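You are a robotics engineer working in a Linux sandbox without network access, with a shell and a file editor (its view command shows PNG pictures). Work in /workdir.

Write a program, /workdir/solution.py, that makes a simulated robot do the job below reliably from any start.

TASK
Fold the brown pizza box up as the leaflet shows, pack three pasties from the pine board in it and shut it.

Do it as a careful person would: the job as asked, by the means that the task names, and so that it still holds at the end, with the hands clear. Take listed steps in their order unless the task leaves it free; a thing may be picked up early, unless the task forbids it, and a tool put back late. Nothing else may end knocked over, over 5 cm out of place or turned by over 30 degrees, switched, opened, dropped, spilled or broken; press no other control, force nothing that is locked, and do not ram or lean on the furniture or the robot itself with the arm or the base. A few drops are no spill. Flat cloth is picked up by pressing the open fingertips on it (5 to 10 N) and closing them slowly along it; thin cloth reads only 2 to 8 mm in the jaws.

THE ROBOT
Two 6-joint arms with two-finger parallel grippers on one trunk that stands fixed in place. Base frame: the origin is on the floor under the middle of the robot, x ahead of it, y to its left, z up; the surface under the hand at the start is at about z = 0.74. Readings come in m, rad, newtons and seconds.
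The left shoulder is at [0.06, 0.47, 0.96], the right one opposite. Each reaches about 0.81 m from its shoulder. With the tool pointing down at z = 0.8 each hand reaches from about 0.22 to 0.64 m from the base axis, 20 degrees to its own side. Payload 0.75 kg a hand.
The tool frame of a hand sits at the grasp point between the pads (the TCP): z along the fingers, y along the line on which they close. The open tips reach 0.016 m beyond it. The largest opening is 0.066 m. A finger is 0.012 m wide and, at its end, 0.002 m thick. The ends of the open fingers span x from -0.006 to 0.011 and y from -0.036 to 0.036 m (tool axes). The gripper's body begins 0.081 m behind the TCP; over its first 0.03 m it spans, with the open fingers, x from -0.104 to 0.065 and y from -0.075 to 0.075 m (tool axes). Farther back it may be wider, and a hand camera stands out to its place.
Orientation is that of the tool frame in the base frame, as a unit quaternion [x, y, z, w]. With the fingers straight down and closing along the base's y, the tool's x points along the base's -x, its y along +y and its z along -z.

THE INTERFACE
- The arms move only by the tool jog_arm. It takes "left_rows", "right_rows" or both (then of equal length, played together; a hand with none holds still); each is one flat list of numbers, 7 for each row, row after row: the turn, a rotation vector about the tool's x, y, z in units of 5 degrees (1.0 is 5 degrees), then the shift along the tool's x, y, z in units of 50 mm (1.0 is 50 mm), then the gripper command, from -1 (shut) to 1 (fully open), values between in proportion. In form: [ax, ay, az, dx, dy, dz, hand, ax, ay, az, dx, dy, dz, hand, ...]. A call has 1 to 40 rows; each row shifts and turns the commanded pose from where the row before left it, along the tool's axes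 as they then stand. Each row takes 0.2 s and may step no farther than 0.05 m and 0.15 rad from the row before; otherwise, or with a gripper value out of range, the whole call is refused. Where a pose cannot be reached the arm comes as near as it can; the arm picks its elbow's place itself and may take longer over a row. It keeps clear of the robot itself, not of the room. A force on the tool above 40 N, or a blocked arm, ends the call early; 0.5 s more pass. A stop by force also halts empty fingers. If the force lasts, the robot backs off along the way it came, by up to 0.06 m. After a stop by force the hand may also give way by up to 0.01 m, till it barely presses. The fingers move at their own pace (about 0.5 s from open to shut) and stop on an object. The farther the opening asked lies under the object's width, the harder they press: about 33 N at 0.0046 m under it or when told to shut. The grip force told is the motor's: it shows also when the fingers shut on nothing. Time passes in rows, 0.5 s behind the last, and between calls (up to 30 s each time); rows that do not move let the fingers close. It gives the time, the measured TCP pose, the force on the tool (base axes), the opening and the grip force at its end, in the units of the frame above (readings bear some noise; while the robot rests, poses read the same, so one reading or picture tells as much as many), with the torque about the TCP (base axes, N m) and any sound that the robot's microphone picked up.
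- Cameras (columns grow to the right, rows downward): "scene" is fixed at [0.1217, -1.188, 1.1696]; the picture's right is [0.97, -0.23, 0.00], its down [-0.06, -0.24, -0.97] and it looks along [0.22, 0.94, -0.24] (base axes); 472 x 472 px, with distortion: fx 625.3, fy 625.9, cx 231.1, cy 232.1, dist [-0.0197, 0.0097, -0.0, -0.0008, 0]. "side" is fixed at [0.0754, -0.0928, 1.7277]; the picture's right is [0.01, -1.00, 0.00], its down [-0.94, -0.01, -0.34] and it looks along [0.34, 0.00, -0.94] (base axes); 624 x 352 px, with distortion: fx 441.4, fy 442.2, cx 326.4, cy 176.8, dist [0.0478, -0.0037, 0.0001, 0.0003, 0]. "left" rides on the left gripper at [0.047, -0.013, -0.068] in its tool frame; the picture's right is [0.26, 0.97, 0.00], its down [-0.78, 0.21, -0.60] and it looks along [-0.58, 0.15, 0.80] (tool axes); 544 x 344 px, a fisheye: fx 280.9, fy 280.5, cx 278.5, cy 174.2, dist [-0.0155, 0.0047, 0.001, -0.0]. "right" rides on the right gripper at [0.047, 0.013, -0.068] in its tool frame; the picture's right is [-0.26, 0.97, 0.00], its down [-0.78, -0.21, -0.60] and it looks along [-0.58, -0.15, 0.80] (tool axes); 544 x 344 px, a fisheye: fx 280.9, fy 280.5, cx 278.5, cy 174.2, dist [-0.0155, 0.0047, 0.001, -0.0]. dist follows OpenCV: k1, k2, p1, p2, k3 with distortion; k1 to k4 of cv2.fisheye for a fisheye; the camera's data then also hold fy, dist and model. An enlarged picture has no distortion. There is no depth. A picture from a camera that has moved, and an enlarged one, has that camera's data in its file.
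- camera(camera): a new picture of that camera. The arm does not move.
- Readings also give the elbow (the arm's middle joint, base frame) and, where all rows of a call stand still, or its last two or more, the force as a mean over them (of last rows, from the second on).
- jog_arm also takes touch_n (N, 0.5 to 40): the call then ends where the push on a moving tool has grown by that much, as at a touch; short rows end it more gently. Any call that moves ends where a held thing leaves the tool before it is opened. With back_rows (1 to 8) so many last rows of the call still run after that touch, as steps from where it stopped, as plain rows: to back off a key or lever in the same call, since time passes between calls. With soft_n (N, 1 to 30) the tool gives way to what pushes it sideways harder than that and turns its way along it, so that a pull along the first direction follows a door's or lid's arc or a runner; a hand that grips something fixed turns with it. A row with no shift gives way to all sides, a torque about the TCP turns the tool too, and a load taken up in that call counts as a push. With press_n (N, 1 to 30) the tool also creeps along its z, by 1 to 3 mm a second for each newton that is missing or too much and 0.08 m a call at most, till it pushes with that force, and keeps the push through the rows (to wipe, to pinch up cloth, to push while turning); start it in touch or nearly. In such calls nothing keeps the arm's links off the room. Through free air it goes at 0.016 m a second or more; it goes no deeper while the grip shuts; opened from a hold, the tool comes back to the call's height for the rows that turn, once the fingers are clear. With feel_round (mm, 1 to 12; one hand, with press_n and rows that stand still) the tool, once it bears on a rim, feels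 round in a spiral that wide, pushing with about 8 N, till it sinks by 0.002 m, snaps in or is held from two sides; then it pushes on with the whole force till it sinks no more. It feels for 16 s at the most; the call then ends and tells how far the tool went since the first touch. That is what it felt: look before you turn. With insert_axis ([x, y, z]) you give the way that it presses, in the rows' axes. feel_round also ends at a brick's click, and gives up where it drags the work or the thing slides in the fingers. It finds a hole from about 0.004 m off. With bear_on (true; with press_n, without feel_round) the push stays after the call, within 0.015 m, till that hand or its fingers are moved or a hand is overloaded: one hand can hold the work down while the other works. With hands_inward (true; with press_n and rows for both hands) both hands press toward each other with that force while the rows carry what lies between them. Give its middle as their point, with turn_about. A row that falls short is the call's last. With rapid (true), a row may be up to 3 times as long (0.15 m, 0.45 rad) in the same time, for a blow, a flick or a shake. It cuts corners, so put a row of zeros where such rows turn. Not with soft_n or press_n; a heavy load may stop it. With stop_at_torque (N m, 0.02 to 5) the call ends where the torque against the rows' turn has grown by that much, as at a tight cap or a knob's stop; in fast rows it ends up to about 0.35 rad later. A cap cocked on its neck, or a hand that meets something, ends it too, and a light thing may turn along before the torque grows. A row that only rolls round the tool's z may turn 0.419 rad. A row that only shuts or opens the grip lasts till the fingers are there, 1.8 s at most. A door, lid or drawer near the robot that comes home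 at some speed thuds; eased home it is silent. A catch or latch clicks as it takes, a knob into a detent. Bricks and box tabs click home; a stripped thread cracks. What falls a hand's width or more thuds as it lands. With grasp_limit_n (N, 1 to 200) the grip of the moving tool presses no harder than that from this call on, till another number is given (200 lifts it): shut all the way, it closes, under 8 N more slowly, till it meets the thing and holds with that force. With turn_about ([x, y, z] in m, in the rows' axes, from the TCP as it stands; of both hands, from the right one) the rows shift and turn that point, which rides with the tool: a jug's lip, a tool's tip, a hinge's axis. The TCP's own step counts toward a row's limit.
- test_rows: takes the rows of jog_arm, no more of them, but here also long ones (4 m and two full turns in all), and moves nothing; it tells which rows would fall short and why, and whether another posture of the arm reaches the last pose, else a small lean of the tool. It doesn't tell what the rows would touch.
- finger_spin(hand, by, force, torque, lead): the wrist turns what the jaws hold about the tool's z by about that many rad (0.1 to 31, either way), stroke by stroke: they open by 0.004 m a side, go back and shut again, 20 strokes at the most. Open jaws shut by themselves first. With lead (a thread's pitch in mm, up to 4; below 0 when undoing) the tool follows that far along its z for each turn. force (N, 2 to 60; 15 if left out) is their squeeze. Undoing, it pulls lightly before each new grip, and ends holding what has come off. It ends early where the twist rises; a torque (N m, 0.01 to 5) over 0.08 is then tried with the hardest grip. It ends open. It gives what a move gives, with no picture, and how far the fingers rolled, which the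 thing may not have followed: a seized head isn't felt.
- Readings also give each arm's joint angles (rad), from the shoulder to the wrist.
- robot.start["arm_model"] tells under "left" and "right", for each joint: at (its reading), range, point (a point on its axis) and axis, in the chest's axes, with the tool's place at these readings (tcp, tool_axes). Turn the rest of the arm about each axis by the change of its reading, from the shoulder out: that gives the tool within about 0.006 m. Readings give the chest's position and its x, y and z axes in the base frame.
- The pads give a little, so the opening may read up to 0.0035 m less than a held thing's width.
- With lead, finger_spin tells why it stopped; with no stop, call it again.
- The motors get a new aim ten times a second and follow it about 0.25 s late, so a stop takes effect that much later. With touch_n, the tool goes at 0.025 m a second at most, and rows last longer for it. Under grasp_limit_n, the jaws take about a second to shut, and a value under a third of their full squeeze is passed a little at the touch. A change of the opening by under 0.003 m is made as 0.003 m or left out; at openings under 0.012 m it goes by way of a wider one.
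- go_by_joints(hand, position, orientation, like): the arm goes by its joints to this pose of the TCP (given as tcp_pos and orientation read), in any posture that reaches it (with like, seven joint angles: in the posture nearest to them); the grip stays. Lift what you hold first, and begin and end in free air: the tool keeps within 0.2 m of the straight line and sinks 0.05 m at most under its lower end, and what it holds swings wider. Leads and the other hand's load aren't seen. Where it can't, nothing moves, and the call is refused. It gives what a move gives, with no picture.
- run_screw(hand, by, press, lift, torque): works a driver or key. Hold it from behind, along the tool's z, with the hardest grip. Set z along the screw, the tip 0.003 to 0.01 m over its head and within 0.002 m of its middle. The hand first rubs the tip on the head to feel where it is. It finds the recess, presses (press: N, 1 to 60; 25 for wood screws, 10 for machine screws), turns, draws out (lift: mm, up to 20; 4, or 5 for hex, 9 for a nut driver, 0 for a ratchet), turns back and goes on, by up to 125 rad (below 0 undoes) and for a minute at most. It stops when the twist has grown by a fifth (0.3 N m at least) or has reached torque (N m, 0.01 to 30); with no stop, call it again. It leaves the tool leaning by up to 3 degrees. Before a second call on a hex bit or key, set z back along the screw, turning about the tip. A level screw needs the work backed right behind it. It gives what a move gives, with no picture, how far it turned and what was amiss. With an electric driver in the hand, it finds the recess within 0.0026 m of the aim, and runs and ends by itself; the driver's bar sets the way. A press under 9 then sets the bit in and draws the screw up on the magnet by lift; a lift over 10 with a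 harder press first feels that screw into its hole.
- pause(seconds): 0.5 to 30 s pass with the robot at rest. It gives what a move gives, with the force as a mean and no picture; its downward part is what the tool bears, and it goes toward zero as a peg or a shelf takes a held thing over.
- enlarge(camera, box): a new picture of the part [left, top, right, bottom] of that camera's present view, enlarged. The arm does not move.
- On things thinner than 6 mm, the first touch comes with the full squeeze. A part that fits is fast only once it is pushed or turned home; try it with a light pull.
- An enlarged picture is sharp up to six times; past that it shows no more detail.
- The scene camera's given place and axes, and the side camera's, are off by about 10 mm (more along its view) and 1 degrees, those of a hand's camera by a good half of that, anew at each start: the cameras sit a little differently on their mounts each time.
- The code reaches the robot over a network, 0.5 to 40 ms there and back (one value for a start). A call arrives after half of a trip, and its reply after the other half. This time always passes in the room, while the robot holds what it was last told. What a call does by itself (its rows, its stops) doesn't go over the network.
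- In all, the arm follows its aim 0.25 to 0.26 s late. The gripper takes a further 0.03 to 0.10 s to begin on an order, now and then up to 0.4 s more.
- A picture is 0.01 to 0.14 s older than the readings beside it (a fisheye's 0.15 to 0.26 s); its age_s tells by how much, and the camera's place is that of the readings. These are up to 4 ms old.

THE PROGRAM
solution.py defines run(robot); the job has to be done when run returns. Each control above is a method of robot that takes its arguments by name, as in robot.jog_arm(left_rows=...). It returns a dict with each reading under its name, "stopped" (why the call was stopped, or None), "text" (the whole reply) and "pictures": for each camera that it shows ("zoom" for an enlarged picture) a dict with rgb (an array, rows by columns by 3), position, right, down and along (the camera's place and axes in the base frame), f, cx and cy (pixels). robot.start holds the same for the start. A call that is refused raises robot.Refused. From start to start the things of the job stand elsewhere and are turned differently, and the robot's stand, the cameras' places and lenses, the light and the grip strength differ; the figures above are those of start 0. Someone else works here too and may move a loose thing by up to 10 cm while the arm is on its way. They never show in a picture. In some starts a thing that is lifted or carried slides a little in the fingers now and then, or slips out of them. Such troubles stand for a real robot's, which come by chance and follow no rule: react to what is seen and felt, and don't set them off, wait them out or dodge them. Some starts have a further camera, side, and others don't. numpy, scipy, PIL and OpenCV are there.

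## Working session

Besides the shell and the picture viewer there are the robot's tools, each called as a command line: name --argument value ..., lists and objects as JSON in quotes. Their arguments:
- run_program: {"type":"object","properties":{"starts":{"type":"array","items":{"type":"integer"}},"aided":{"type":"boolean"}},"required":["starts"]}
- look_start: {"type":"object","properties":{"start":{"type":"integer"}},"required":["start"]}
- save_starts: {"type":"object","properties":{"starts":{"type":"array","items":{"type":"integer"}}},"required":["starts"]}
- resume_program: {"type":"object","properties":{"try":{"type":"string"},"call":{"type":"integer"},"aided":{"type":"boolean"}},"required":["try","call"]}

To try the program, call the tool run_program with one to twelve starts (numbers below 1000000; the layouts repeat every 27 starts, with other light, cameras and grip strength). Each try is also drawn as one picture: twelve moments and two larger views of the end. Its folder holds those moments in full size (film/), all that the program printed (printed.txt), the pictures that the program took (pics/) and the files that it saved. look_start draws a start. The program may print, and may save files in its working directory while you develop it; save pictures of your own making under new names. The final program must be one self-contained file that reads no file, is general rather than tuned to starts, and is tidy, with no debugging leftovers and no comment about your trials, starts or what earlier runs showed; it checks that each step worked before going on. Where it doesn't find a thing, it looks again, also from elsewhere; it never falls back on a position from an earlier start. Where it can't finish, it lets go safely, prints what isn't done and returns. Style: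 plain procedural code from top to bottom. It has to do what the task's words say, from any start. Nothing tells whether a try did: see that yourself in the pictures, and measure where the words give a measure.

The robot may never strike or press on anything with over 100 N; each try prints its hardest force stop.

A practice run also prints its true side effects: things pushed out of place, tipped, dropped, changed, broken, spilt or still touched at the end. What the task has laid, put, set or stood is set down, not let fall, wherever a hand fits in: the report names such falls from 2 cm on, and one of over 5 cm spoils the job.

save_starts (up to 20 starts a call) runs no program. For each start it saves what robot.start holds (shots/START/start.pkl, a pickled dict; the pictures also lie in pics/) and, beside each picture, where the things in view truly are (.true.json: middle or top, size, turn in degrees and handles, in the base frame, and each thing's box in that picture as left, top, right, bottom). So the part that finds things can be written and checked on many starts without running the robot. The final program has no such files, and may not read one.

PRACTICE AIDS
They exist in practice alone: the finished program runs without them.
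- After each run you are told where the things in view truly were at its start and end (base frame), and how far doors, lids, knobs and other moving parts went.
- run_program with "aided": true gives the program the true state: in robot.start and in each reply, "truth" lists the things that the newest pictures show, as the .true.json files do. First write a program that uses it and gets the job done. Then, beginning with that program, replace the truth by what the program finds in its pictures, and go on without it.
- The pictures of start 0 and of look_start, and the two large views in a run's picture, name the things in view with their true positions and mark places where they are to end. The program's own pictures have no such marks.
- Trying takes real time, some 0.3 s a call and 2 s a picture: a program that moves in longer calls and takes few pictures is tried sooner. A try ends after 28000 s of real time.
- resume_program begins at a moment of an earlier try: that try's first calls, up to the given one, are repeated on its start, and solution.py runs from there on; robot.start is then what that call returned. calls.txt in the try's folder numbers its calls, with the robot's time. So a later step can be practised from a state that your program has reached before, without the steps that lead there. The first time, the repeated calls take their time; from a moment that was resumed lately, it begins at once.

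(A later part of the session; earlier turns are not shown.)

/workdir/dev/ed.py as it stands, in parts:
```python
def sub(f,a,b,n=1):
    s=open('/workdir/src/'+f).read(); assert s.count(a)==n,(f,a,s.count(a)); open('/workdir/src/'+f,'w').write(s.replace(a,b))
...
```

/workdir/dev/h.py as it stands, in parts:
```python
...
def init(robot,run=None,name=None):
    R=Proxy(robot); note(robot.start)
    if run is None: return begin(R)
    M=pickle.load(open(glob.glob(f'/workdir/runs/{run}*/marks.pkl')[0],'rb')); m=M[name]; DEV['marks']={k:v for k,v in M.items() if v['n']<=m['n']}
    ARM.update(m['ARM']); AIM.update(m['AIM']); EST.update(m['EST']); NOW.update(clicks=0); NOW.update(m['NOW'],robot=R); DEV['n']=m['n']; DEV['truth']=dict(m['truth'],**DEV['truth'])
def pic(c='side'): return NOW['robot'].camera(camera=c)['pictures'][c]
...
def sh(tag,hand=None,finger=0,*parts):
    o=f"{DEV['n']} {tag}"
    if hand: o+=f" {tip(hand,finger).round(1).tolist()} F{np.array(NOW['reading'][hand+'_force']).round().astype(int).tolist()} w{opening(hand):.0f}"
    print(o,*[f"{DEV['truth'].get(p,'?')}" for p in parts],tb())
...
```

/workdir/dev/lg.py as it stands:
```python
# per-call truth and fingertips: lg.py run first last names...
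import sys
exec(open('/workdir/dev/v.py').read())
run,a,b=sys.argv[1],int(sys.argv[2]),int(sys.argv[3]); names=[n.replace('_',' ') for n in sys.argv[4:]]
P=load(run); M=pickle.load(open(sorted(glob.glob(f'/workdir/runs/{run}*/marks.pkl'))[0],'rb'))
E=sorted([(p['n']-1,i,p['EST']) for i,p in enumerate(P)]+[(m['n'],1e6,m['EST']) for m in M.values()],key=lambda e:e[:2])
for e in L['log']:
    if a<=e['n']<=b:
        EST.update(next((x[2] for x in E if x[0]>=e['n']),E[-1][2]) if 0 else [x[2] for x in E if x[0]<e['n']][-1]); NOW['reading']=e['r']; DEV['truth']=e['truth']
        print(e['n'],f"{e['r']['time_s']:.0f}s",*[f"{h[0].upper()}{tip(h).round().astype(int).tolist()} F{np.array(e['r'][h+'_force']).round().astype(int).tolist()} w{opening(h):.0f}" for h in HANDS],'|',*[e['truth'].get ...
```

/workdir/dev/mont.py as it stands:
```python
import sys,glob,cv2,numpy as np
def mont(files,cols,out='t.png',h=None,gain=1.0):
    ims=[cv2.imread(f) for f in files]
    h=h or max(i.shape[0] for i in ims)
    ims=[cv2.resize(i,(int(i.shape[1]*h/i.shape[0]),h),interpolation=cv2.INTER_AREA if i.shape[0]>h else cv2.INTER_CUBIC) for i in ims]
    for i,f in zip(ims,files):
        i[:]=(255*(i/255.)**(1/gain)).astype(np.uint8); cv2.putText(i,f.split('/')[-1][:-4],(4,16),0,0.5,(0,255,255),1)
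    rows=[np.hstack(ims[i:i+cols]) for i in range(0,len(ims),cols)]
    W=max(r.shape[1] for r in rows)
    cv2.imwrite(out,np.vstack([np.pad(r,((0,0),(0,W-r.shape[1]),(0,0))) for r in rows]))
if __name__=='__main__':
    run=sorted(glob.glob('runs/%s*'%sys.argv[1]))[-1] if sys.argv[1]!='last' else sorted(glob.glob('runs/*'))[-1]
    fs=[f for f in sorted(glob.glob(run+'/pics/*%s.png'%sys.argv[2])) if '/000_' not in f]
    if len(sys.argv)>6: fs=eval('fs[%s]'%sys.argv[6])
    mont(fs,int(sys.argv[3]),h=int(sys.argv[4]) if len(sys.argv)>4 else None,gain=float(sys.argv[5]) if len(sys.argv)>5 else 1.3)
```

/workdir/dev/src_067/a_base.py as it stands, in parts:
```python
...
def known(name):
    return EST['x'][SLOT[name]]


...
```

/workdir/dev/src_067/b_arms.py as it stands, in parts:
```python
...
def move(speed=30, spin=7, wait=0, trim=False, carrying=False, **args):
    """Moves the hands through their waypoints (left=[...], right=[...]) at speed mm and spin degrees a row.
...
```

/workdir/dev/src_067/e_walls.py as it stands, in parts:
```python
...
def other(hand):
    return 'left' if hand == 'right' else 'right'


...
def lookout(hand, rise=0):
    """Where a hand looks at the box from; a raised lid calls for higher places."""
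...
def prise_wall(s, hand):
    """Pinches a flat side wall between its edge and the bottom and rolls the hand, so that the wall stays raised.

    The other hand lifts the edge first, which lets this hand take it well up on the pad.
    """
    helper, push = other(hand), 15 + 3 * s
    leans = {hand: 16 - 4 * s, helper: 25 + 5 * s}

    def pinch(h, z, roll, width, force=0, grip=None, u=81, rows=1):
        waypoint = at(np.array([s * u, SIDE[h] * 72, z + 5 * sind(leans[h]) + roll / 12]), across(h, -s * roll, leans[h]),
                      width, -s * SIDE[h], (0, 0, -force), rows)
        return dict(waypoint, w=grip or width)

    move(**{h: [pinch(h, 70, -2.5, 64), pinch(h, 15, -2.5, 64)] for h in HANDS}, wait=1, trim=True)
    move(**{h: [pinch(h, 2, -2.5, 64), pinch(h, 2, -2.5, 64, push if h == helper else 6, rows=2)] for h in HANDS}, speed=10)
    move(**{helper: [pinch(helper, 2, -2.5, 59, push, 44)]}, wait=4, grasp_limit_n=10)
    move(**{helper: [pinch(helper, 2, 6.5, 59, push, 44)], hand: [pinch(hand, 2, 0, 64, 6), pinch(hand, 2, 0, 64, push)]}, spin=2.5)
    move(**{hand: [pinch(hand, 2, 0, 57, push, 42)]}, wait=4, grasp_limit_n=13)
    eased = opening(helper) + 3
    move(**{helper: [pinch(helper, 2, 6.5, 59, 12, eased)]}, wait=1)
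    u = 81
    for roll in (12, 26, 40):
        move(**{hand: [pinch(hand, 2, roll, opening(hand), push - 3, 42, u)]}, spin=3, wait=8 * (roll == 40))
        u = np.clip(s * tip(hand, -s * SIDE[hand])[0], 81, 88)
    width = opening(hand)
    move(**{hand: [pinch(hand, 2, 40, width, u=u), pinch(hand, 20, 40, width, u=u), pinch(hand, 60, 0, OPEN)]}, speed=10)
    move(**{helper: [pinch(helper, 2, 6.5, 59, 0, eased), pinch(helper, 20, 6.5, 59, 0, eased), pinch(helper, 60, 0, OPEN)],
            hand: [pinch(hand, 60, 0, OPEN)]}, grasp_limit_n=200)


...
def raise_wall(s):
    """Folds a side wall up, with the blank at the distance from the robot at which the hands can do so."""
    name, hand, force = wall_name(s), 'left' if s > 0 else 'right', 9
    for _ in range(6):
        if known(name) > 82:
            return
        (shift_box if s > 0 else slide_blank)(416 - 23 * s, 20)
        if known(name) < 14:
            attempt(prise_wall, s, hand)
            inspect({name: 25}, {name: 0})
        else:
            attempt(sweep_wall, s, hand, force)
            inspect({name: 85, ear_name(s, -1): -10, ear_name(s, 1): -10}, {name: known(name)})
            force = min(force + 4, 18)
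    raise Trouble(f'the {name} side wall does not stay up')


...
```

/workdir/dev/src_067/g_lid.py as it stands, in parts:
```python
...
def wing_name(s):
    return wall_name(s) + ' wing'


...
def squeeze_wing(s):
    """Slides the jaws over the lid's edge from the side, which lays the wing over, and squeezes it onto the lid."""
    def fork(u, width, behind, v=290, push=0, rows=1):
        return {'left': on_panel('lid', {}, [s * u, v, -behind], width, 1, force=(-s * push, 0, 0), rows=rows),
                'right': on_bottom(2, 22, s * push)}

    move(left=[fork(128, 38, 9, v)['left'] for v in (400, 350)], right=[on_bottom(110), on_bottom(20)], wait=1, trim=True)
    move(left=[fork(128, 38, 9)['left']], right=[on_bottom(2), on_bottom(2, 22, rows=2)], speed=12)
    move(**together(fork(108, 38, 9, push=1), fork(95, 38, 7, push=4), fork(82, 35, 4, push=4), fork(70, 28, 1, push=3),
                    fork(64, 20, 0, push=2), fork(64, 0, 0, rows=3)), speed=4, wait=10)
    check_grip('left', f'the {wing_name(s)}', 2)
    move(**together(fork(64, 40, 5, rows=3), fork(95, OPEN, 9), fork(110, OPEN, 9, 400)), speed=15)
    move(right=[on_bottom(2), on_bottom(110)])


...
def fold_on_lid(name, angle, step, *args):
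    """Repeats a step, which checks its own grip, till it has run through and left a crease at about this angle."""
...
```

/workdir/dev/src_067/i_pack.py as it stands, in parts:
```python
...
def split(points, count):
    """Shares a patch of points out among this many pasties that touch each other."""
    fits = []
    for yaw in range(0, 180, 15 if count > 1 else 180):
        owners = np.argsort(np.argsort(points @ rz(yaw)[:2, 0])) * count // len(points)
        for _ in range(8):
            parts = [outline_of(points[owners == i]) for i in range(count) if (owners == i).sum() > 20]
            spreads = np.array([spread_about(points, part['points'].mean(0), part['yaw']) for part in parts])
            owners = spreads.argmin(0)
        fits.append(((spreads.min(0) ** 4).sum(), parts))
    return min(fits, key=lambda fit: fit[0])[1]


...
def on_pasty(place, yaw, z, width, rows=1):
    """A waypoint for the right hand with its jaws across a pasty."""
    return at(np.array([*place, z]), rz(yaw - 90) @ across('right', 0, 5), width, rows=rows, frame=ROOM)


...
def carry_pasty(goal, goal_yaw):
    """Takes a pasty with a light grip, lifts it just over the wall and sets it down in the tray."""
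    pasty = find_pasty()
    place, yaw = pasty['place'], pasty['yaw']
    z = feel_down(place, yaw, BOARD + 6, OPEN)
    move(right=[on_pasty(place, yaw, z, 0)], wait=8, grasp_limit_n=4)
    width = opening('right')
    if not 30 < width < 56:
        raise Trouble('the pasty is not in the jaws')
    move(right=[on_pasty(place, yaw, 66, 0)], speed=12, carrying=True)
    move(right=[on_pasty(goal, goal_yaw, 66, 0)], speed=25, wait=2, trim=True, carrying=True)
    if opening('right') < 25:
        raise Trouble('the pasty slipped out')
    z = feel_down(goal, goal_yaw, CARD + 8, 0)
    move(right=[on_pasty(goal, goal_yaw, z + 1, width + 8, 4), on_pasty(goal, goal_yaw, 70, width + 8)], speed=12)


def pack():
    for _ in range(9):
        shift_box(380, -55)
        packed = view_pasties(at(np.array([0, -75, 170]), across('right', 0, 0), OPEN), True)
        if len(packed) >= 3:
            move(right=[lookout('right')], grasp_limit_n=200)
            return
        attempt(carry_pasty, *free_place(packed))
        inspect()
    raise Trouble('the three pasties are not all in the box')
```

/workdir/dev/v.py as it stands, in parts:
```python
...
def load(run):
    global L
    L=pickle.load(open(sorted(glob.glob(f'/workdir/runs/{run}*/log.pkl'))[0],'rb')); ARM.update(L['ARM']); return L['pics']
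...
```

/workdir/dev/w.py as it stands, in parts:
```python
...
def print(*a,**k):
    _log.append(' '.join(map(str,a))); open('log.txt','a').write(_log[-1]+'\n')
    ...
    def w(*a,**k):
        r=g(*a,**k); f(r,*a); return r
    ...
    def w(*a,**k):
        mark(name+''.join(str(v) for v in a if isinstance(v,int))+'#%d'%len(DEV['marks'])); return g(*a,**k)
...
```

```bash
cd /workdir; cat > dev/fmax.py <<'E'
# largest force readings per step over runs
import sys,glob,pickle,re,collections,numpy as np
T=collections.defaultdict(list)
for d in sorted(sum([glob.glob(f'/workdir/runs/{r}*') for r in sys.argv[1:]],[])):
    L=pickle.load(open(d+'/log.pkl','rb'))['log']; M=sorted((m['n'],int(k.split('#')[1]),k.split('#')[0]) for k,m in pickle.load(open(d+'/marks.pkl','rb')).items() if '#' in k)
    B=collections.defaultdict(lambda:(0,0))
    for e in L:
        k=[m[2] for m in M if m[0]<e['n']][-1]
        for h in ('left','right'): B[k,h]=max(B[k,h],(float(np.linalg.norm(e['r'][h+'_force'])),e['n']))
    for k,v in B.items(): T[k].append((round(v[0]),d.split('/')[-1].replace('_start',':'),v[1]))
for k,v in T.items():
    v.sort(reverse=True)
    if v[0][0]>=22: print(k,'median',v[len(v)//2][0],v[:3])
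E
python dev/fmax.py 065 067; grep -h "sees\|carry_pasty\|felt" runs/067_start1[01]/log.txt | tr -d ' ' | cut -c1-210
```

```text
('prise_wall-1', 'left') median 26 [(39, '065:5', 30), (33, '065:6', 29), (30, '065:7', 39)]
('prise_wall-1', 'right') median 21 [(27, '067:16', 36), (24, '067:17', 38), (24, '065:6', 32)]
('sweep_wall-19', 'left') median 26 [(29, '067:16', 43), (29, '065:6', 49), (28, '067:18', 52)]
('prise_wall1', 'left') median 18 [(26, '067:15', 89), (23, '067:11', 74), (20, '067:16', 62)]
('prise_wall1', 'right') median 23 [(26, '067:18', 67), (25, '067:17', 67), (25, '067:15', 81)]
('sweep_wall19', 'right') median 24 [(29, '067:11', 96), (29, '067:10', 85), (28, '067:14', 89)]
('close_front', 'left') median 19 [(30, '065:5', 170), (24, '067:13', 156), (20, '067:17', 152)]
('lock_front', 'left') median 19 [(30, '065:5', 172), (27, '067:17', 159), (22, '067:18', 158)]
('press_rim', 'right') median 26 [(32, '067:10', 162), (31, '067:14', 177), (31, '065:6', 169)]
('roll_wing-1', 'right') median 19 [(23, '067:11', 196), (22, '065:6', 197), (21, '067:17', 198)]
('roll_wing1', 'right') median 20 [(22, '067:11', 202), (22, '065:6', 206), (20, '067:17', 209)]
('squeeze_wing-1', 'right') median 29 [(34, '067:14', 255), (31, '065:6', 215), (30, '067:17', 216)]
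('squeeze_wing1', 'right') median 29 [(34, '067:14', 262), (33, '065:6', 222), (30, '067:15', 230)]
('bend_flap', 'right') median 23 [(26, '067:14', 271), (24, '067:15', 239), (24, '067:11', 228)]
sees232[]true[(289,-340,764,-81,0),(449,-333,764,-84,0),(369,-336,764,-92,0)]
[carry_pasty#24:call232,489s]
sees234[(293,-340,99,94,45,3350),(374,-335,88,93,44,3402),(453,-331,97,94,47,3593)]true[(289,-340,764,-81,0),(449,-333,764,-84,0),(369,-336,764,-92,0)]
sees236[(294,-339,98,91,45,3235),(371,-332,97,93,47,2317),(453,-336,68,83,56,3084)]true[(289,-340,764,-81,0),(449,-333,764,-84,0),(369,-336,764,-92,0)]
felt24013.5[-3.3,-2.0,9.2][-89.8-286.915.1]
carry_pasty:stoppedinrow2(righthand):theheldthingleftthetool;thecommandedposeisnowthemeasuredone
sees254[]true[(289,-339,764,-81,0),(448,-333,764,-84,0),(368,-336,764,-92,0)]
[carry_pasty#25:call254,520s]
sees256[(293,-337,100,93,46,3384),(374,-335,88,92,45,3399),(453,-331,96,93,47,3532)]true[(289,-339,764,-81,0),(448,-333,764,-84,0),(368,-336,764,-92,0)]
sees258[(294,-338,99,91,44,3240),(371,-333,95,93,48,2648),(452,-333,81,86,56,3458)]true[(289,-339,764,-81,0),(448,-333,764,-84,0),(368,-336,764,-92,0)]
felt26115.0[0.3,-1.2,8.9][-88.2-287.115.]
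felt2695.0[-2.0,-2.5,5.3][-31.2-26.76.9]
sees275[(352,-80,91,87,41,2927)]true[(346,-79,755,-90,0),(448,-332,764,-84,0),(368,-336,764,-92,0)]
[carry_pasty#26:call275,553s]
sees277[(373,-334,89,92,44,3348),(452,-330,97,93,47,3546)]true[(346,-79,755,-90,0),(448,-332,764,-84,0),(368,-336,764,-92,0)]
sees279[(373,-335,87,92,45,3361),(451,-330,98,93,43,2362)]true[(346,-79,755,-90,0),(448,-332,764,-84,0),(368,-336,764,-92,0)]
felt28215.0[1.6,1.1,5.7][-8.4-278.215.8]
carry_pasty:stoppedinrow5(righthand):theheldthingleftthetool;thecommandedposeisnowthemeasuredone
sees297[(353,-80,91,87,41,2945),(417,-84,92,87,43,3098)]true[(347,-79,755,-90,0),(414,-85,755,-90,0),(448,-332,764,-84,0)]
[carry_pasty#27:call297,584s]
sees299[(452,-331,97,94,47,3584)]true[(347,-79,755,-90,0),(414,-85,755,-90,0),(448,-332,764,-84,0)]
sees301[(452,-331,95,91,46,3336)]true[(347,-79,755,-90,0),(414,-85,755,-90,0),(448,-332,764,-84,0)]
felt30316.5[0.9,-1.1,7.2][68.6-277.916.6]
felt3106.5[1.1,2.5,6.9][1.754.87.5]
sees316[(353,-80,91,87,42,2925),(383,-1,2,87,51,3550),(417,-85,92,88,43,3132)]true[(347,-79,755,-90,0),(414,-85,755,-90,0),(379,0,755,-180,0)]
sees244[]true[(296,-314,764,-89,0),(376,-321,764,-100,0),(456,-328,764,-92,0)]
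[carry_pasty#24:call244,500s]
sees246[(300,-315,90,84,45,3154),(381,-318,80,94,45,3404),(460,-325,89,95,47,3559)]true[(296,-314,764,-89,0),(376,-321,764,-100,0),(456,-328,764,-92,0)]
sees248[(301,-312,91,90,44,3246),(378,-317,88,90,48,2353),(458,-330,71,90,56,3462)]true[(296,-314,764,-89,0),(376,-321,764,-100,0),(456,-328,764,-92,0)]
felt25312.0[0.2,-0.6,5.6][-82.-263.114.1]
felt2615.0[-2.8,-2.4,6.9][-32.5-27.26.]
sees267[(349,-78,92,84,41,2918)]true[(344,-79,755,-89,0),(375,-321,764,-100,0),(455,-328,764,-92,0)]
[carry_pasty#25:call267,532s]
sees269[(380,-319,79,94,43,3318),(459,-325,89,92,46,3537)]true[(344,-79,755,-89,0),(375,-321,764,-100,0),(455,-328,764,-92,0)]
sees271[(380,-320,79,91,45,3267),(458,-325,89,92,45,2686)]true[(344,-79,755,-89,0),(375,-321,764,-100,0),(455,-328,764,-92,0)]
felt27316.5[0.0,0.2,6.6][-4.6-267.915.4]
felt2806.5[-2.0,-2.6,6.8][32.-26.410.7]
sees286[(350,-71,92,86,41,2907),(412,-79,92,86,43,3030)]true[(344,-71,755,-89,0),(409,-80,755,-90,0),(454,-328,764,-92,0)]
[carry_pasty#26:call286,562s]
sees288[(459,-326,89,93,48,3575)]true[(344,-71,755,-89,0),(409,-80,755,-90,0),(454,-328,764,-92,0)]
sees290[(458,-326,87,92,44,3330)]true[(344,-71,755,-89,0),(409,-80,755,-90,0),(454,-328,764,-92,0)]
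felt29216.5[1.2,-0.7,6.3][70.1-285.816.3]
carry_pasty:stoppedinrow9(righthand):theheldthingleftthetool;thecommandedposeisnowthemeasuredone
sees306[(350,-73,92,86,42,2893),(412,-81,92,87,44,3037)]true[(344,-71,755,-89,0),(409,-80,755,-90,0),(428,-203,752,-126,0)]
[carry_pasty#27:call306,590s]
sees308[(430,-209,54,85,41,2889)]true[(344,-71,755,-89,0),(409,-80,755,-90,0),(428,-203,752,-126,0)]
sees310[(427,-208,54,83,40,2697)]true[(344,-71,755,-89,0),(409,-80,755,-90,0),(428,-203,752,-126,0)]
felt3213.0[-1.8,-2.1,5.8][41.3-163.74.]
carry_pasty:stoppedinrow6(righthand):theheldthingleftthetool;thecommandedposeisnowthemeasuredone
sees334[(350,-72,92,86,41,2918),(412,-79,92,83,43,3010)]true[(344,-71,755,-89,0),(409,-80,755,-90,0),(427,-202,752,-129,0)]
[carry_pasty#28:call334,626s]
sees336[(429,-209,51,85,42,2891)]true[(344,-71,755,-89,0),(409,-80,755,-90,0),(427,-202,752,-129,0)]
sees338[(426,-207,51,84,39,2686)]true[(344,-71,755,-89,0),(409,-80,755,-90,0),(427,-202,752,-129,0)]
felt3493.0[-2.6,-2.7,6.0][39.6-164.94.4]
felt3575.0[-2.4,-4.2,6.5][0.954.87.3]
sees371[(347,-79,94,86,41,2913),(410,-84,95,90,43,3127),(394,-18,1,88,48,3370)]true[(341,-77,755,-87,0),(407,-85,755,-88,0),(389,-16,755,180,0)]
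```

```bash
cd /workdir; cat > dev/t7.py <<'E'
import sys,glob,pickle,numpy as np
for d in sorted(sum([glob.glob(f'/workdir/runs/{r}*') for r in sys.argv[1:]],[])):
    L=pickle.load(open(d+'/log.pkl','rb'))['log']; M=sorted((m['n'],int(k.split('#')[1]),k.split('#')[0]) for k,m in pickle.load(open(d+'/marks.pkl','rb')).items() if '#' in k)
    print(d[-11:])
    for a,b in zip(M,M[1:]):
        if a[2]=='carry_pasty':
            o=[(e['n'],round(e['r']['right_width']*1e3,1),e['r']['right_finger_force']) for e in L if a[0]<e['n']<b[0] and e['r']['right_width']<.06]
            print('  ',o[0][0],*[f'{w}/{f}' for _,w,f in o[:4]],'..',*[f'{w}/{f}' for _,w,f in o[-3:-1]])
E
python dev/t7.py 067_start10 067_start11 067_start13 067_start14 062_start4; python dev/lg.py 065_start5 27 40 near | cut -c1-130; python dev/lg.py 065_start6 28 31 near | cut -c1-130; python dev/lg.py 067_start15 71 100 far | cut -c1-130
```

```text
/062_start4
   232 44.1/4.8 44.1/4.0 25.2/0.0 4.9/0.0 .. 16.1/0.1 16.1/0.0
   255 45.1/3.2 43.7/5.2 43.7/5.3 43.7/4.6 .. 43.7/4.9 43.4/4.5
   277 44.4/3.6 44.4/3.7 44.4/3.3 44.4/3.0 .. 44.4/3.0 44.4/2.9
   298 44.1/4.2 44.1/3.7 44.1/3.7 44.1/4.1 .. 44.1/3.8 44.1/3.8
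067_start10
   241 44.1/4.4 44.4/0.0 21.7/0.0 0.0/25.6 .. 16.1/0.1 16.1/0.1
   262 45.1/3.6 44.4/3.7 44.4/4.3 44.4/3.5 .. 44.4/3.8 44.1/3.7
   283 43.4/4.6 43.7/5.2 43.7/4.5 24.8/0.1 .. 32.5/0.0 32.5/0.1
   304 44.8/2.9 44.4/2.4 44.4/2.7 44.4/2.7 .. 44.4/2.4 44.4/2.2
067_start11
   254 44.3/3.9 44.3/3.5 44.3/4.2 44.3/3.7 .. 44.3/3.7 44.1/3.6
   274 44.3/3.9 43.3/3.8 43.3/3.5 43.3/3.8 .. 43.3/4.1 43.5/4.0
   293 44.5/3.4 44.3/3.1 25.4/0.1 5.0/0.0 .. 16.0/0.0 16.0/0.0
   322 43.5/4.4 24.1/0.0 0.6/0.1 0.6/0.1 .. 16.6/0.1 16.6/0.0
   350 44.1/2.7 43.0/5.5 42.8/4.3 42.8/4.2 .. 2.5/5.2 2.7/6.1
067_start13
   257 44.2/3.8 44.2/3.8 44.2/3.9 44.2/4.0 .. 44.2/4.4 44.2/3.2
   280 44.6/3.9 44.2/3.1 44.2/3.4 44.2/3.1 .. 44.2/3.3 44.2/2.4
   301 44.2/2.9 44.2/3.3 44.2/3.5 44.2/3.0 .. 44.2/3.3 44.2/3.5
067_start14
   294 44.5/3.5 44.3/3.0 44.3/3.0 44.3/3.7 .. 44.3/3.4 44.3/3.1
   316 44.3/2.5 44.4/3.0 44.4/3.0 44.4/3.1 .. 44.4/3.1 44.3/3.5
   337 45.3/2.1 44.4/3.7 44.4/2.8 44.4/3.2 .. 44.4/3.3 44.4/3.1
28 36s L[-118, 78, 15] F[1, -2, 2] w66 R[-114, -73, 16] F[1, 1, 2] w66 | 0.2 box 445,19,0
29 37s L[-116, 76, 4] F[-11, 14, 29] w66 R[-112, -72, 3] F[-1, -4, 17] w66 | 0.2 box 445,19,0
30 38s L[-116, 75, 4] F[-14, 16, 33] w65 R[-112, -72, 3] F[-3, -5, 16] w66 | 0.2 box 444,19,0
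31 40s L[-105, 75, 7] F[-5, 6, 19] w45 R[-112, -73, 3] F[-5, -6, 18] w66 | 0.2 box 444,19,0
32 42s L[-105, 75, 7] F[-5, 6, 19] w44 R[-110, -73, 4] F[-6, -7, 20] w60 | 0.4 box 444,18,0
33 42s L[-106, 75, 7] F[-7, 8, 22] w47 R[-110, -73, 4] F[-6, -7, 20] w60 | 0.4 box 444,18,0
34 44s L[-106, 75, 7] F[-7, 8, 22] w47 R[-103, -74, 8] F[0, 0, 9] w44 | 0.3 box 444,18,-1
35 46s L[-106, 75, 7] F[-6, 6, 21] w47 R[-99, -74, 13] F[-6, -7, 16] w42 | 0.3 box 444,18,-1
36 49s L[-106, 75, 7] F[-6, 7, 21] w47 R[-95, -74, 17] F[-8, -7, 19] w41 | 0.3 box 444,18,-1
37 51s L[-106, 75, 8] F[-6, 7, 21] w47 R[-115, -69, 59] F[5, 6, -3] w66 | 0.3 box 444,17,-1
38 52s L[-109, 71, 61] F[5, -4, -3] w66 R[-115, -70, 59] F[5, 5, -3] w66 | 0.3 box 447,17,-1
39 54s L[-41, 168, 131] F[-1, 0, -4] w66 R[-44, -168, 127] F[0, 0, -4] w66 | 0.3 box 447,17,-1
28 35s L[-118, 80, 14] F[1, -1, 2] w66 R[-115, -74, 15] F[2, 2, 2] w66 | 0.2 box 436,17,-1
29 36s L[-115, 77, 3] F[-10, 13, 28] w66 R[-114, -73, 3] F[-6, -9, 18] w66 | 0.2 box 437,17,-1
30 38s L[-110, 77, 3] F[-9, 12, 27] w57 R[-115, -73, 3] F[-6, -9, 18] w66 | 0.2 box 437,17,-1
31 39s L[-109, 77, 7] F[-9, 10, 23] w57 R[-114, -74, 4] F[-4, -6, 20] w65 | 10.2 box 437,17,-1
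71 112s L[107, 73, 4] F[8, -8, 12] w52 R[109, -78, 8] F[5, 3, 4] w49 | 9.8 box 386,29,0
72 114s L[104, 76, 8] F[10, -7, 8] w45 R[108, -76, 8] F[2, 2, 5] w50 | 19.2 box 382,28,2
73 115s L[99, 77, 13] F[9, -8, 8] w45 R[107, -75, 8] F[1, 2, 4] w50 | 30.0 box 380,27,3
74 118s L[94, 77, 17] F[6, -5, 6] w42 R[107, -75, 8] F[1, 2, 5] w50 | 10.7 box 379,27,3
75 121s L[116, 72, 62] F[-8, 5, 0] w66 R[107, -75, 8] F[0, 2, 6] w50 | 10.7 box 379,27,3
76 122s L[116, 72, 62] F[-9, 6, 1] w66 R[116, -70, 68] F[-10, -6, 2] w66 | 10.7 box 379,27,3
77 125s L[-34, 171, 133] F[5, -5, -2] w66 R[-34, -166, 135] F[5, 6, -2] w66 | 10.7 box 379,27,3
80 127s L[110, 73, 9] F[-2, 3, 2] w66 R[110, -76, 11] F[-7, -4, 2] w66 | 10.7 box 379,27,3
81 129s L[112, 71, 2] F[0, 0, 15] w65 R[117, -74, 3] F[4, 4, 24] w66 | 10.7 box 379,27,3
82 130s L[112, 71, 2] F[-7, 5, 13] w65 R[112, -74, 4] F[7, 6, 10] w53 | 11.6 box 379,27,3
83 132s L[111, 71, 3] F[9, -7, 10] w66 R[111, -75, 8] F[9, 8, 10] w49 | 21.3 box 378,27,3
84 134s L[108, 71, 4] F[5, -4, 7] w50 R[111, -76, 8] F[6, 6, 11] w46 | 21.8 box 376,27,2
85 134s L[108, 72, 4] F[4, -4, 7] w44 R[110, -76, 8] F[2, 2, 4] w48 | 21.5 box 374,26,3
86 136s L[101, 75, 8] F[9, -6, 5] w44 R[108, -75, 8] F[0, 1, 5] w49 | 32.3 box 370,26,5
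87 137s L[97, 76, 13] F[8, -7, 7] w43 R[108, -74, 8] F[0, 1, 5] w48 | 45.8 box 369,25,5
88 139s L[93, 76, 17] F[-1, 1, 3] w43 R[108, -74, 8] F[1, 1, 2] w49 | 57.8 box 369,25,5
89 142s L[95, 76, 17] F[-6, 10, 24] w43 R[110, -74, 7] F[-11, -9, 15] w49 | 57.0 box 370,25,5
90 144s L[118, 69, 62] F[-7, 5, 2] w66 R[111, -72, 7] F[-5, -4, 12] w49 | 28.7 box 371,26,5
91 145s L[118, 69, 62] F[-7, 6, 0] w66 R[120, -68, 74] F[-9, -6, 2] w66 | 28.7 box 372,26,5
92 148s L[-26, 168, 129] F[4, -6, -2] w66 R[-37, -162, 137] F[5, 5, -3] w66 | 28.7 box 372,26,5
95 150s L[-102, 53, 65] F[0, -1, 2] w44 R[-44, -278, 160] F[5, 5, -2] w66 | 28.7 box 372,26,5
96 153s L[-102, 51, 23] F[0, -1, 6] w2 R[-44, -278, 160] F[4, 3, -1] w66 | 28.7 box 371,25,5
97 154s L[-102, 51, 23] F[2, 0, 5] w2 R[-45, -278, 160] F[5, 4, -2] w66 | 28.7 box 371,25,5
98 156s L[-80, 57, 24] F[-3, 4, 2] w2 R[-45, -279, 160] F[4, 3, -1] w66 | 28.7 box 390,25,1
99 158s L[-80, 56, 89] F[-1, -1, -4] w30 R[-45, -279, 160] F[4, 2, -2] w66 | 28.7 box 390,25,1
100 160s L[-18, 168, 132] F[0, 1, -4] w66 R[-30, -170, 130] F[-4, -5, 0] w66 | 28.7 box 390,25,1
```

```bash
cd /workdir; cat > dev/t8.py <<'E'
import sys,glob,pickle,numpy as np
R=[]
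for d in sorted(sum([glob.glob(f'/workdir/runs/{r}*') for r in sys.argv[1:]],[])):
    L={e['n']:e for e in pickle.load(open(d+'/log.pkl','rb'))['log']}; M=sorted((m['n'],int(k.split('#')[1]),k.split('#')[0]) for k,m in pickle.load(open(d+'/marks.pkl','rb')).items() if '#' in k)
    for a in M:
        if a[2].startswith('prise'):
            s=-1 if '-1' in a[2] else 1; hand,helper=('left','right')[::s]; w='near' if s<0 else 'far'; n=a[0]
            F=lambda k,h:round(L[n+k]['r'][h+'_force'][2]); W=lambda k,h:round(L[n+k]['r'][h+'_width']*1e3); A=lambda k:round(L[n+k]['truth'][w])
            try: R.append((s,f"{d.split('/')[-1][1:].replace('_start',':'):7} helper F {F(2,helper):3}{F(3,helper):3}{F(4,helper):3} w {W(3,helper)} {W(4,helper)} a {A(4):3} | hand F {F(2,hand):3}{F(4,hand):3}{F(5,hand):3} w {W(5,hand)} {W(7,hand)} {W(8,hand)} {W(9,hand)} a {A(5):3}{A(7):3}{A(8):3}{A(9):3} -> {A(11)}"))
            except KeyError: print('short',d,a)
for s,l in sorted(R): print(s,l)
E
python dev/t8.py 062 065 067
```

```text
-1 62:1    helper F  22 21 20 w 58 57 a  10 | hand F  14 18 19 w 57 52 47 44 a  11 24 37 50 -> 23
-1 62:2    helper F  31 17 23 w 58 57 a  11 | hand F  17 20 20 w 56 52 44 44 a  11 24 36 50 -> 22
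-1 62:4    helper F  24 23 22 w 58 56 a  10 | hand F  16 21 23 w 56 51 44 44 a  10 24 36 49 -> 22
-1 62:5    helper F  28 26 24 w 60 57 a  10 | hand F  20 21 21 w 56 55 51 44 a  10 25 40 50 -> 23
-1 65:1    helper F  26 23 20 w 56 55 a  10 | hand F  14 19 19 w 56 50 46 44 a  10 23 36 49 -> 22
-1 65:5    helper F  23 25 21 w 59 58 a  11 | hand F  16 20 21 w 56 52 46 44 a  11 24 36 50 -> 22
-1 65:5    helper F  29 33 19 w 65 45 a   0 | hand F  17 18 20 w 60 44 42 41 a   0  0  0  0 -> 0
-1 65:6    helper F  28 27 23 w 57 57 a  10 | hand F  18 20 21 w 56 54 46 44 a  10 24 37 50 -> 22
-1 65:7    helper F  26 25 23 w 57 56 a  11 | hand F  14 18 18 w 54 47 44 44 a  11 23 36 49 -> 22
-1 67:10   helper F  24 23 19 w 54 54 a  10 | hand F  11 16 15 w 56 47 44 44 a  10 23 36 50 -> 22
-1 67:11   helper F  20 20 19 w 57 55 a  10 | hand F  16 19 18 w 56 51 44 44 a  10 23 35 49 -> 23
-1 67:13   helper F  23 24 24 w 60 54 a  10 | hand F  12 18 17 w 56 46 46 44 a  10 22 35 49 -> 22
-1 67:14   helper F  17 19 17 w 58 58 a  11 | hand F  15 14 15 w 58 50 45 44 a  11 24 36 50 -> 23
-1 67:15   helper F  23 22 20 w 57 57 a  10 | hand F  13 20 19 w 55 50 44 44 a  10 23 35 49 -> 22
-1 67:16   helper F  27 25 24 w 58 56 a  10 | hand F  16 20 20 w 56 51 44 44 a  10 24 36 50 -> 24
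-1 67:17   helper F  22 22 20 w 55 55 a  10 | hand F  18 18 21 w 55 49 46 44 a  10 23 35 49 -> 22
-1 67:18   helper F  24 22 23 w 55 54 a  10 | hand F   9 14 15 w 53 46 44 44 a  10 22 35 49 -> 22
1 62:1    helper F  24 12 12 w 55 55 a  10 | hand F  15 11 10 w 54 46 46 45 a  11 21 35 48 -> 21
1 62:2    helper F  24 14 10 w 58 57 a  10 | hand F  16 13 14 w 59 48 45 44 a  11 22 34 47 -> 21
1 62:4    helper F  22 12  9 w 57 57 a  10 | hand F  12  9 11 w 51 45 45 44 a  10 20 34 48 -> 21
1 62:5    helper F  22 13 11 w 56 56 a  10 | hand F  17 14 13 w 60 54 46 44 a  10 23 33 47 -> 21
1 65:1    helper F  17 10 10 w 54 54 a  10 | hand F  13 10 11 w 54 47 46 45 a  11 21 35 47 -> 21
1 65:5    helper F  22 12 11 w 56 55 a  10 | hand F  14 10 12 w 59 50 46 44 a  10 21 33 46 -> 20
1 65:6    helper F  20 11 10 w 56 55 a  10 | hand F  15 12 13 w 60 45 44 44 a  11 20 33 46 -> 21
1 65:7    helper F  19 12 10 w 58 57 a  10 | hand F  17 12 11 w 58 46 41 40 a  11  6  6  6 -> 6
1 65:7    helper F  20 12 11 w 56 55 a  16 | hand F  11  9 10 w 55 46 44 44 a  17 27 41 54 -> 25
1 67:10   helper F  18 11 10 w 57 56 a  10 | hand F  13 11 10 w 55 46 45 44 a  11 19 32 45 -> 19
1 67:11   helper F  23 13 11 w 56 56 a  10 | hand F  17 14 13 w 60 53 45 44 a  11 23 32 45 -> 20
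1 67:13   helper F  22 12  9 w 56 54 a  10 | hand F  13 12 12 w 58 46 45 45 a  10 21 34 46 -> 20
1 67:14   helper F  23 13 12 w 57 57 a  10 | hand F  11 10 10 w 46 45 45 45 a  10 21 35 47 -> 21
1 67:15   helper F  19 10 10 w 57 55 a  10 | hand F  11 11 12 w 52 45 45 42 a  10 19 30 11 -> 11
1 67:15   helper F  24 10 10 w 53 49 a  21 | hand F  15 10  7 w 50 44 43 43 a  22 32 46 58 -> 29
1 67:16   helper F  23 11 10 w 58 58 a  10 | hand F  16 12 12 w 54 46 45 44 a  11 22 33 45 -> 20
1 67:17   helper F  23 14 10 w 57 56 a  10 | hand F  13 12 10 w 60 46 45 44 a  11 20 32 43 -> 19
1 67:18   helper F  26 14 13 w 56 56 a  10 | hand F  14 11 12 w 59 45 45 44 a  10 20 34 47 -> 21
```

```bash
cd /workdir; cat dev/step.py; cat > solution.py <<'E'
exec(open('/workdir/dev/h.py').read()); exec(open('/workdir/dev/w.py').read()); exec(open('/workdir/dev/step.py').read())
@guarded
def run(robot):
    init(robot,'067_start14','squeeze_wing-1#20')
    print(known('back'),known('lid'),known('near wing'))
    _m=move
    def mv(**k):
        if k.get('speed')==4:
            for l,r in zip(k['left'],k['right']):
                _m(left=[l],right=[r],speed=4); sh('step','left',1,'back','lid','near wing'); pic('left')
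        else: _m(**k); sh('m','left',1,'back','lid','near wing')
    globals()['move']=mv
    try: squeeze_wing(-1)
    except Trouble as t: print(t)
E
```

```text
# splits moves into single waypoints and logs each
_mv=move
def stepwise(*names):
    def move_(**k):
        n=max(len(k.get(h,[])) for h in HANDS); rest={a:b for a,b in k.items() if a not in HANDS}
        for i in range(n):
            _mv(**{h:[k[h][min(i,len(k[h])-1)]] for h in HANDS if h in k},**{a:b for a,b in rest.items() if i==n-1 or a not in ('wait','trim')})
            print(DEV['n'],*[f"{h[0].upper()}{tip(h,-1).round().astype(int).tolist()}{tip(h,1).round().astype(int).tolist()[1:]} F{np.array(NOW['reading'][h+'_force']).round().astype(int).tolist()}" for h in HANDS],*[DEV['truth'].get(p) for p in names],tb())
    globals()['move']=move_
```

resume_program --try "067_start14" --call 212 --aided true

```text
start 14: the program ran to its end; ended at 438 s after 11 calls; force stops 0; side effects: oven box is still touched; oven box lid is still touched; oven box left dust is still touched; picture: runs/068_start14/film.png
truly, at the start (base frame, m): brown pizza box middle [0.333, -0.034, 0.741], turned 9.0 degrees; pasty middle [0.434, -0.317, 0.764], turned -95.0 degrees; brown pizza box inside top [0.333, -0.032, 0.743], turned 9.0 degrees; pasty middle [0.514, -0.316, 0.764], turned -87.0 degrees; pasty middle [0.354, -0.317, 0.764], turned -84.0 degrees; brown pizza box back wall middle [0.315, 0.085, 0.741], turned to -0.0 degrees (shut 90.0, open 0.0); brown pizza box right side middle [0.448, -0.016, 0.741], turned to 0.0 degrees (shut 90.0, open 0.0); brown pizza box right back ear middle [0.429, 0.103, 0.741], turned to 0.0 degrees (shut 90.0, open 0.0); pine board middle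 [0.434, -0.317, 0.746], turned -90.0 degrees; brown pizza box left side middle [0.219, -0.052, 0.741], turned to 0.0 degrees (shut 90.0, open 0.0); brown pizza box left back ear middle [0.201, 0.067, 0.741], turned to 0.0 degrees (shut 90.0, open 0.0); brown pizza box front wall middle [0.352, -0.153, 0.741], turned to -0.0 degrees (shut 90.0, open 0.0); brown pizza box lid middle [0.297, 0.2, 0.741], turned to 0.0 degrees (shut 90.0, open 0.0); brown pizza box right front ear middle [0.466, -0.137, 0.741], turned to -0.0 degrees (shut 90.0, open 0.0); brown pizza box wall top middle [0.356, -0.18, 0.741], turned to -0.0 degrees (shut 90.0, open 0.0); brown pizza box right lid wing middle [0.401, 0.219, 0.741], turned to 0.0 degrees (shut 90.0, open 0.0)
truly, at the end (base frame, m): brown pizza box middle [0.402, 0.018, 0.741], turned -3.0 degrees; pasty middle [0.434, -0.317, 0.764], turned -95.0 degrees; brown pizza box inside top [0.402, 0.02, 0.743], turned -3.0 degrees; pasty middle [0.514, -0.316, 0.764], turned -87.0 degrees; pasty middle [0.354, -0.317, 0.764], turned -84.0 degrees; brown pizza box left lid wing middle [0.34, 0.228, 0.833], turned to 146.8 degrees (shut 90.0, open 0.0); brown pizza box lid flap middle [0.415, 0.319, 0.886], turned to -1.3 degrees (shut 90.0, open 0.0); brown pizza box back wall middle [0.407, 0.134, 0.756], turned to 36.8 degrees (shut 90.0, open 0.0); brown pizza box left back ear middle [0.341, 0.115, 0.766], turned to 88.1 degrees (shut 90.0, open 0.0); brown pizza box lid middle [0.411, 0.228, 0.823], turned to -1.7 degrees (shut 90.0, open 0.0); brown pizza box right side middle [0.494, 0.014, 0.766], turned to 89.2 degrees (shut 90.0, open 0.0); brown pizza box left side middle [0.31, 0.022, 0.766], turned to 89.2 degrees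 (shut 90.0, open 0.0); brown pizza box inner wall middle [0.398, -0.071, 0.766], turned to 89.2 degrees (shut 90.0, open 0.0); brown pizza box front wall middle [0.398, -0.079, 0.766], turned to 89.4 degrees (shut 90.0, open 0.0); brown pizza box wall top middle [0.398, -0.075, 0.79], turned to 90.0 degrees (shut 90.0, open 0.0); brown pizza box right front ear middle [0.46, -0.078, 0.766], turned to 89.6 degrees (shut 90.0, open 0.0)
truly, parts that move: brown pizza box back wall turns from 90 (shut) to 0 (open) degrees: -0 at the start, -0.2 to 51.6 on the way, 36.8 at the end; brown pizza box right side turns from 90 (shut) to 0 (open) degrees: 0 at the start, 0 to 142.2 on the way, 89.2 at the end; brown pizza box right back ear turns from 90 (shut) to 0 (open) degrees: 0 at the start, -17.1 to 164.6 on the way, 84.6 at the end; brown pizza box left side turns from 90 (shut) to 0 (open) degrees: 0 at the start, 0 to 146.6 on the way, 89.2 at the end; brown pizza box left back ear turns from 90 (shut) to 0 (open) degrees: 0 at the start, -27.9 to 168.6 on the way, 88.1 at the end; brown pizza box front wall turns from 90 (shut) to 0 (open) degrees: -0 at the start, -0 to 90.5 on the way, 89.4 at the end; brown pizza box lid turns from 90 (shut) to 0 (open) degrees: 0 at the start, -2.6 to 10.7 on the way, -1.7 at the end; brown pizza box right front ear turns from 90 (shut) to 0 (open) degrees: -0 at the start, -17.1 to 162.3 on the way, 89.6 at the end
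, 35, 4, push=4), fork(70, 28, 1, push=3),
    ~~~~^^^^^^^^^^^^^^^^^^^^^^^^^^^^^^^^^^^^^^^^^^^^^^^^^^^^^^^^^^^^^^^^^^^^^^^^^^^^^^^^^^^^^^^^^^^^^^^^^^^^^^^^^^^^^^^^
                    fork(64, 20, 0, 
[end: call 223, 438 s]
   true fr=89 ri=90 in=89 ba=37 ne=89 nfe=90 nbe=88 nw=147 fa=89 ffe=90 fbe=85 fw=128 box 402,18,-3 est 402.1,19.4,-1.4
```

```bash
cd /workdir; cat runs/068*/log.txt | cut -c1-150; python dev/mont.py 068 left 3 300
```

```text
36.00853518467664 -1.4278240793840409 69.87917034069014
[squeeze_wing-1#21: call 212, 424 s]
213 m [-131.2, 305.5, 137.4] F[0, 1, 4] w38 36.6 -2.2 67.5 box 401,18,-2
214 m [-125.8, 259.7, 105.8] F[1, 0, 2] w38 36.5 -2.4 67.5 box 401,18,-2
215 step [-106.6, 260.3, 106.8] F[-6, 1, 4] w38 35.5 -1.8 76.7 box 401,18,-2
217 step [-88.4, 259.2, 108.9] F[-7, 0, 1] w37 35.7 -1.7 103.8 box 401,18,-2
219 step [-76.7, 258.1, 110.8] F[-8, 0, 2] w34 36.2 -1.6 120.3 box 402,18,-2
221 step [-67.3, 256.2, 113.0] F[-9, 0, 0] w26 37.0 -1.7 138.2 box 401,18,-2
  !! 223 stopped in row 2 (left hand): the held thing left the tool; the commanded pose is now the measured one
, 35, 4, push=4), fork(70, 28, 1, push=3),
    ~~~~^^^^^^^^^^^^^^^^^^^^^^^^^^^^^^^^^^^^^^^^^^^^^^^^^^^^^^^^^^^^^^^^^^^^^^^^^^^^^^^^^^^^^^^^^^^^^^^^^^^^^^^^^^^^^^^^
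                    fork(64, 20, 0, push=2), fork(64, 0, 0, rows=3)), speed=4, wait=10)
                    ^^^^^^^^^^^^^^^^^^^^^^^^^^^^^^^^^^^^^^^^^^^^^^^^^^^^^^^^^^^^^^^^^^^
  File "solution.py", line 10, in mv
    _m(left=[l],right=[r],speed=4); sh('step','left',1,'back','lid','near wing'); pic('left')
    ~~^^^^^^^^^^^^^^^^^^^^^^^^^^^^
  File "/workdir/src/b_arms.py", line 161, in move
    return move(speed, spin, wait, trim, **rest, **resting, **args)
TypeError: run.<locals>.mv() takes 0 positional arguments but 4 were given

[end: call 223, 438 s]
   true fr=89 ri=90 in=89 ba=37 ne=89 nfe=90 nbe=88 nw=147 fa=89 ffe=90 fbe=85 fw=128 box 402,18,-3 est 402.1,19.4,-1.4
[(434, -317, 764, -95, 0), (514, -316, 764, -87, 0), (354, -317, 764, -84, 0)]
```

View /workdir/t.png

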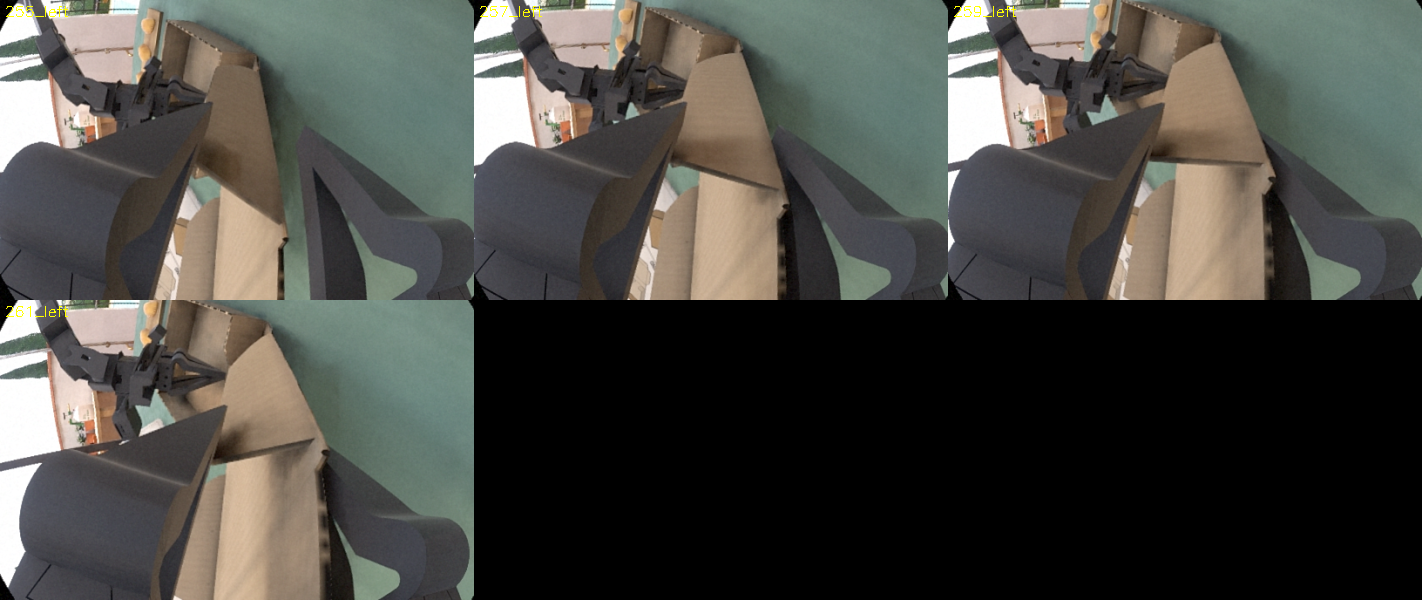

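```bash
cd /workdir; cat > /tmp/e.py <<'E'
exec(open('/workdir/dev/ed.py').read())
sub('g_lid.py',"fork(128, 38, 9, v)","fork(128, 44, 14, v)")
sub('g_lid.py',"fork(128, 38, 9)","fork(128, 44, 14)")
sub('g_lid.py',"""fork(108, 38, 9, push=1), fork(95, 38, 7, push=4), fork(82, 35, 4, push=4), fork(70, 28, 1, push=3),""",
 """fork(108, 44, 14, push=1), fork(95, 44, 13, push=4), fork(82, 42, 11, push=4), fork(70, 32, 5, push=3),""")
sub('e_walls.py',"helper, push = other(hand), 15 + 3 * s\n    leans = {hand: 16 - 4 * s, helper: 25 + 5 * s}","helper = other(hand)\n    leans, pushes = {hand: 16 - 4 * s, helper: 25 + 5 * s}, {hand: 15 + 3 * s, helper: 13 + 5 * s}")
sub('e_walls.py',"push if h == helper else 6","pushes[h] if h == helper else 6")
sub('e_walls.py',"-2.5, 59, push, 44","-2.5, 59, pushes[helper], 44")
sub('e_walls.py',"""    move(**{helper: [pinch(helper, 2, 6.5, 59, push, 44)], hand: [pinch(hand, 2, 0, 64, 6), pinch(hand, 2, 0, 64, push)]}, spin=2.5)""",
"""    move(**{helper: [pinch(helper, 2, 6.5, 59, pushes[helper], 44)],
            hand: [pinch(hand, 2, 0, 64, 6), pinch(hand, 2, 0, 64, pushes[hand])]}, spin=2.5)""")
sub('e_walls.py',"0, 57, push, 42","0, 57, pushes[hand], 42")
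sub('e_walls.py',"6.5, 59, 12, eased","6.5, 59, min(12, pushes[helper]), eased")
sub('e_walls.py',"push - 3, 42, u","pushes[hand] - 3, 42, u")
sub('e_walls.py',"""    for _ in range(6):
        if known(name) > 82:""","""    for _ in range(8):
        if known(name) > 82:""")
sub('i_pack.py',"yaw, 66, 0)","yaw, 72, 0)",2)
sub('i_pack.py',"""    move(right=[on_pasty(goal, goal_yaw, z + 1, width + 8, 4), on_pasty(goal, goal_yaw, 70, width + 8)], speed=12)
""","""    move(right=[on_pasty(goal, goal_yaw, z + 1, width + 8, 4)], wait=1)
    move(right=[on_pasty(goal, goal_yaw, 70, width + 8)], speed=12, grasp_limit_n=200)
""")
sub('i_pack.py',"""            move(right=[lookout('right')], grasp_limit_n=200)
""","")
E
python /tmp/e.py; cat > solution.py <<'E'
exec(open('/workdir/dev/h.py').read()); exec(open('/workdir/dev/w.py').read())
@guarded
def run(robot):
    init(robot,'067_start14','squeeze_wing-1#20')
    for s in (-1,1): fold_on_lid(wing_name(s),94,squeeze_wing,s)
E
```

```text
(no output)
```

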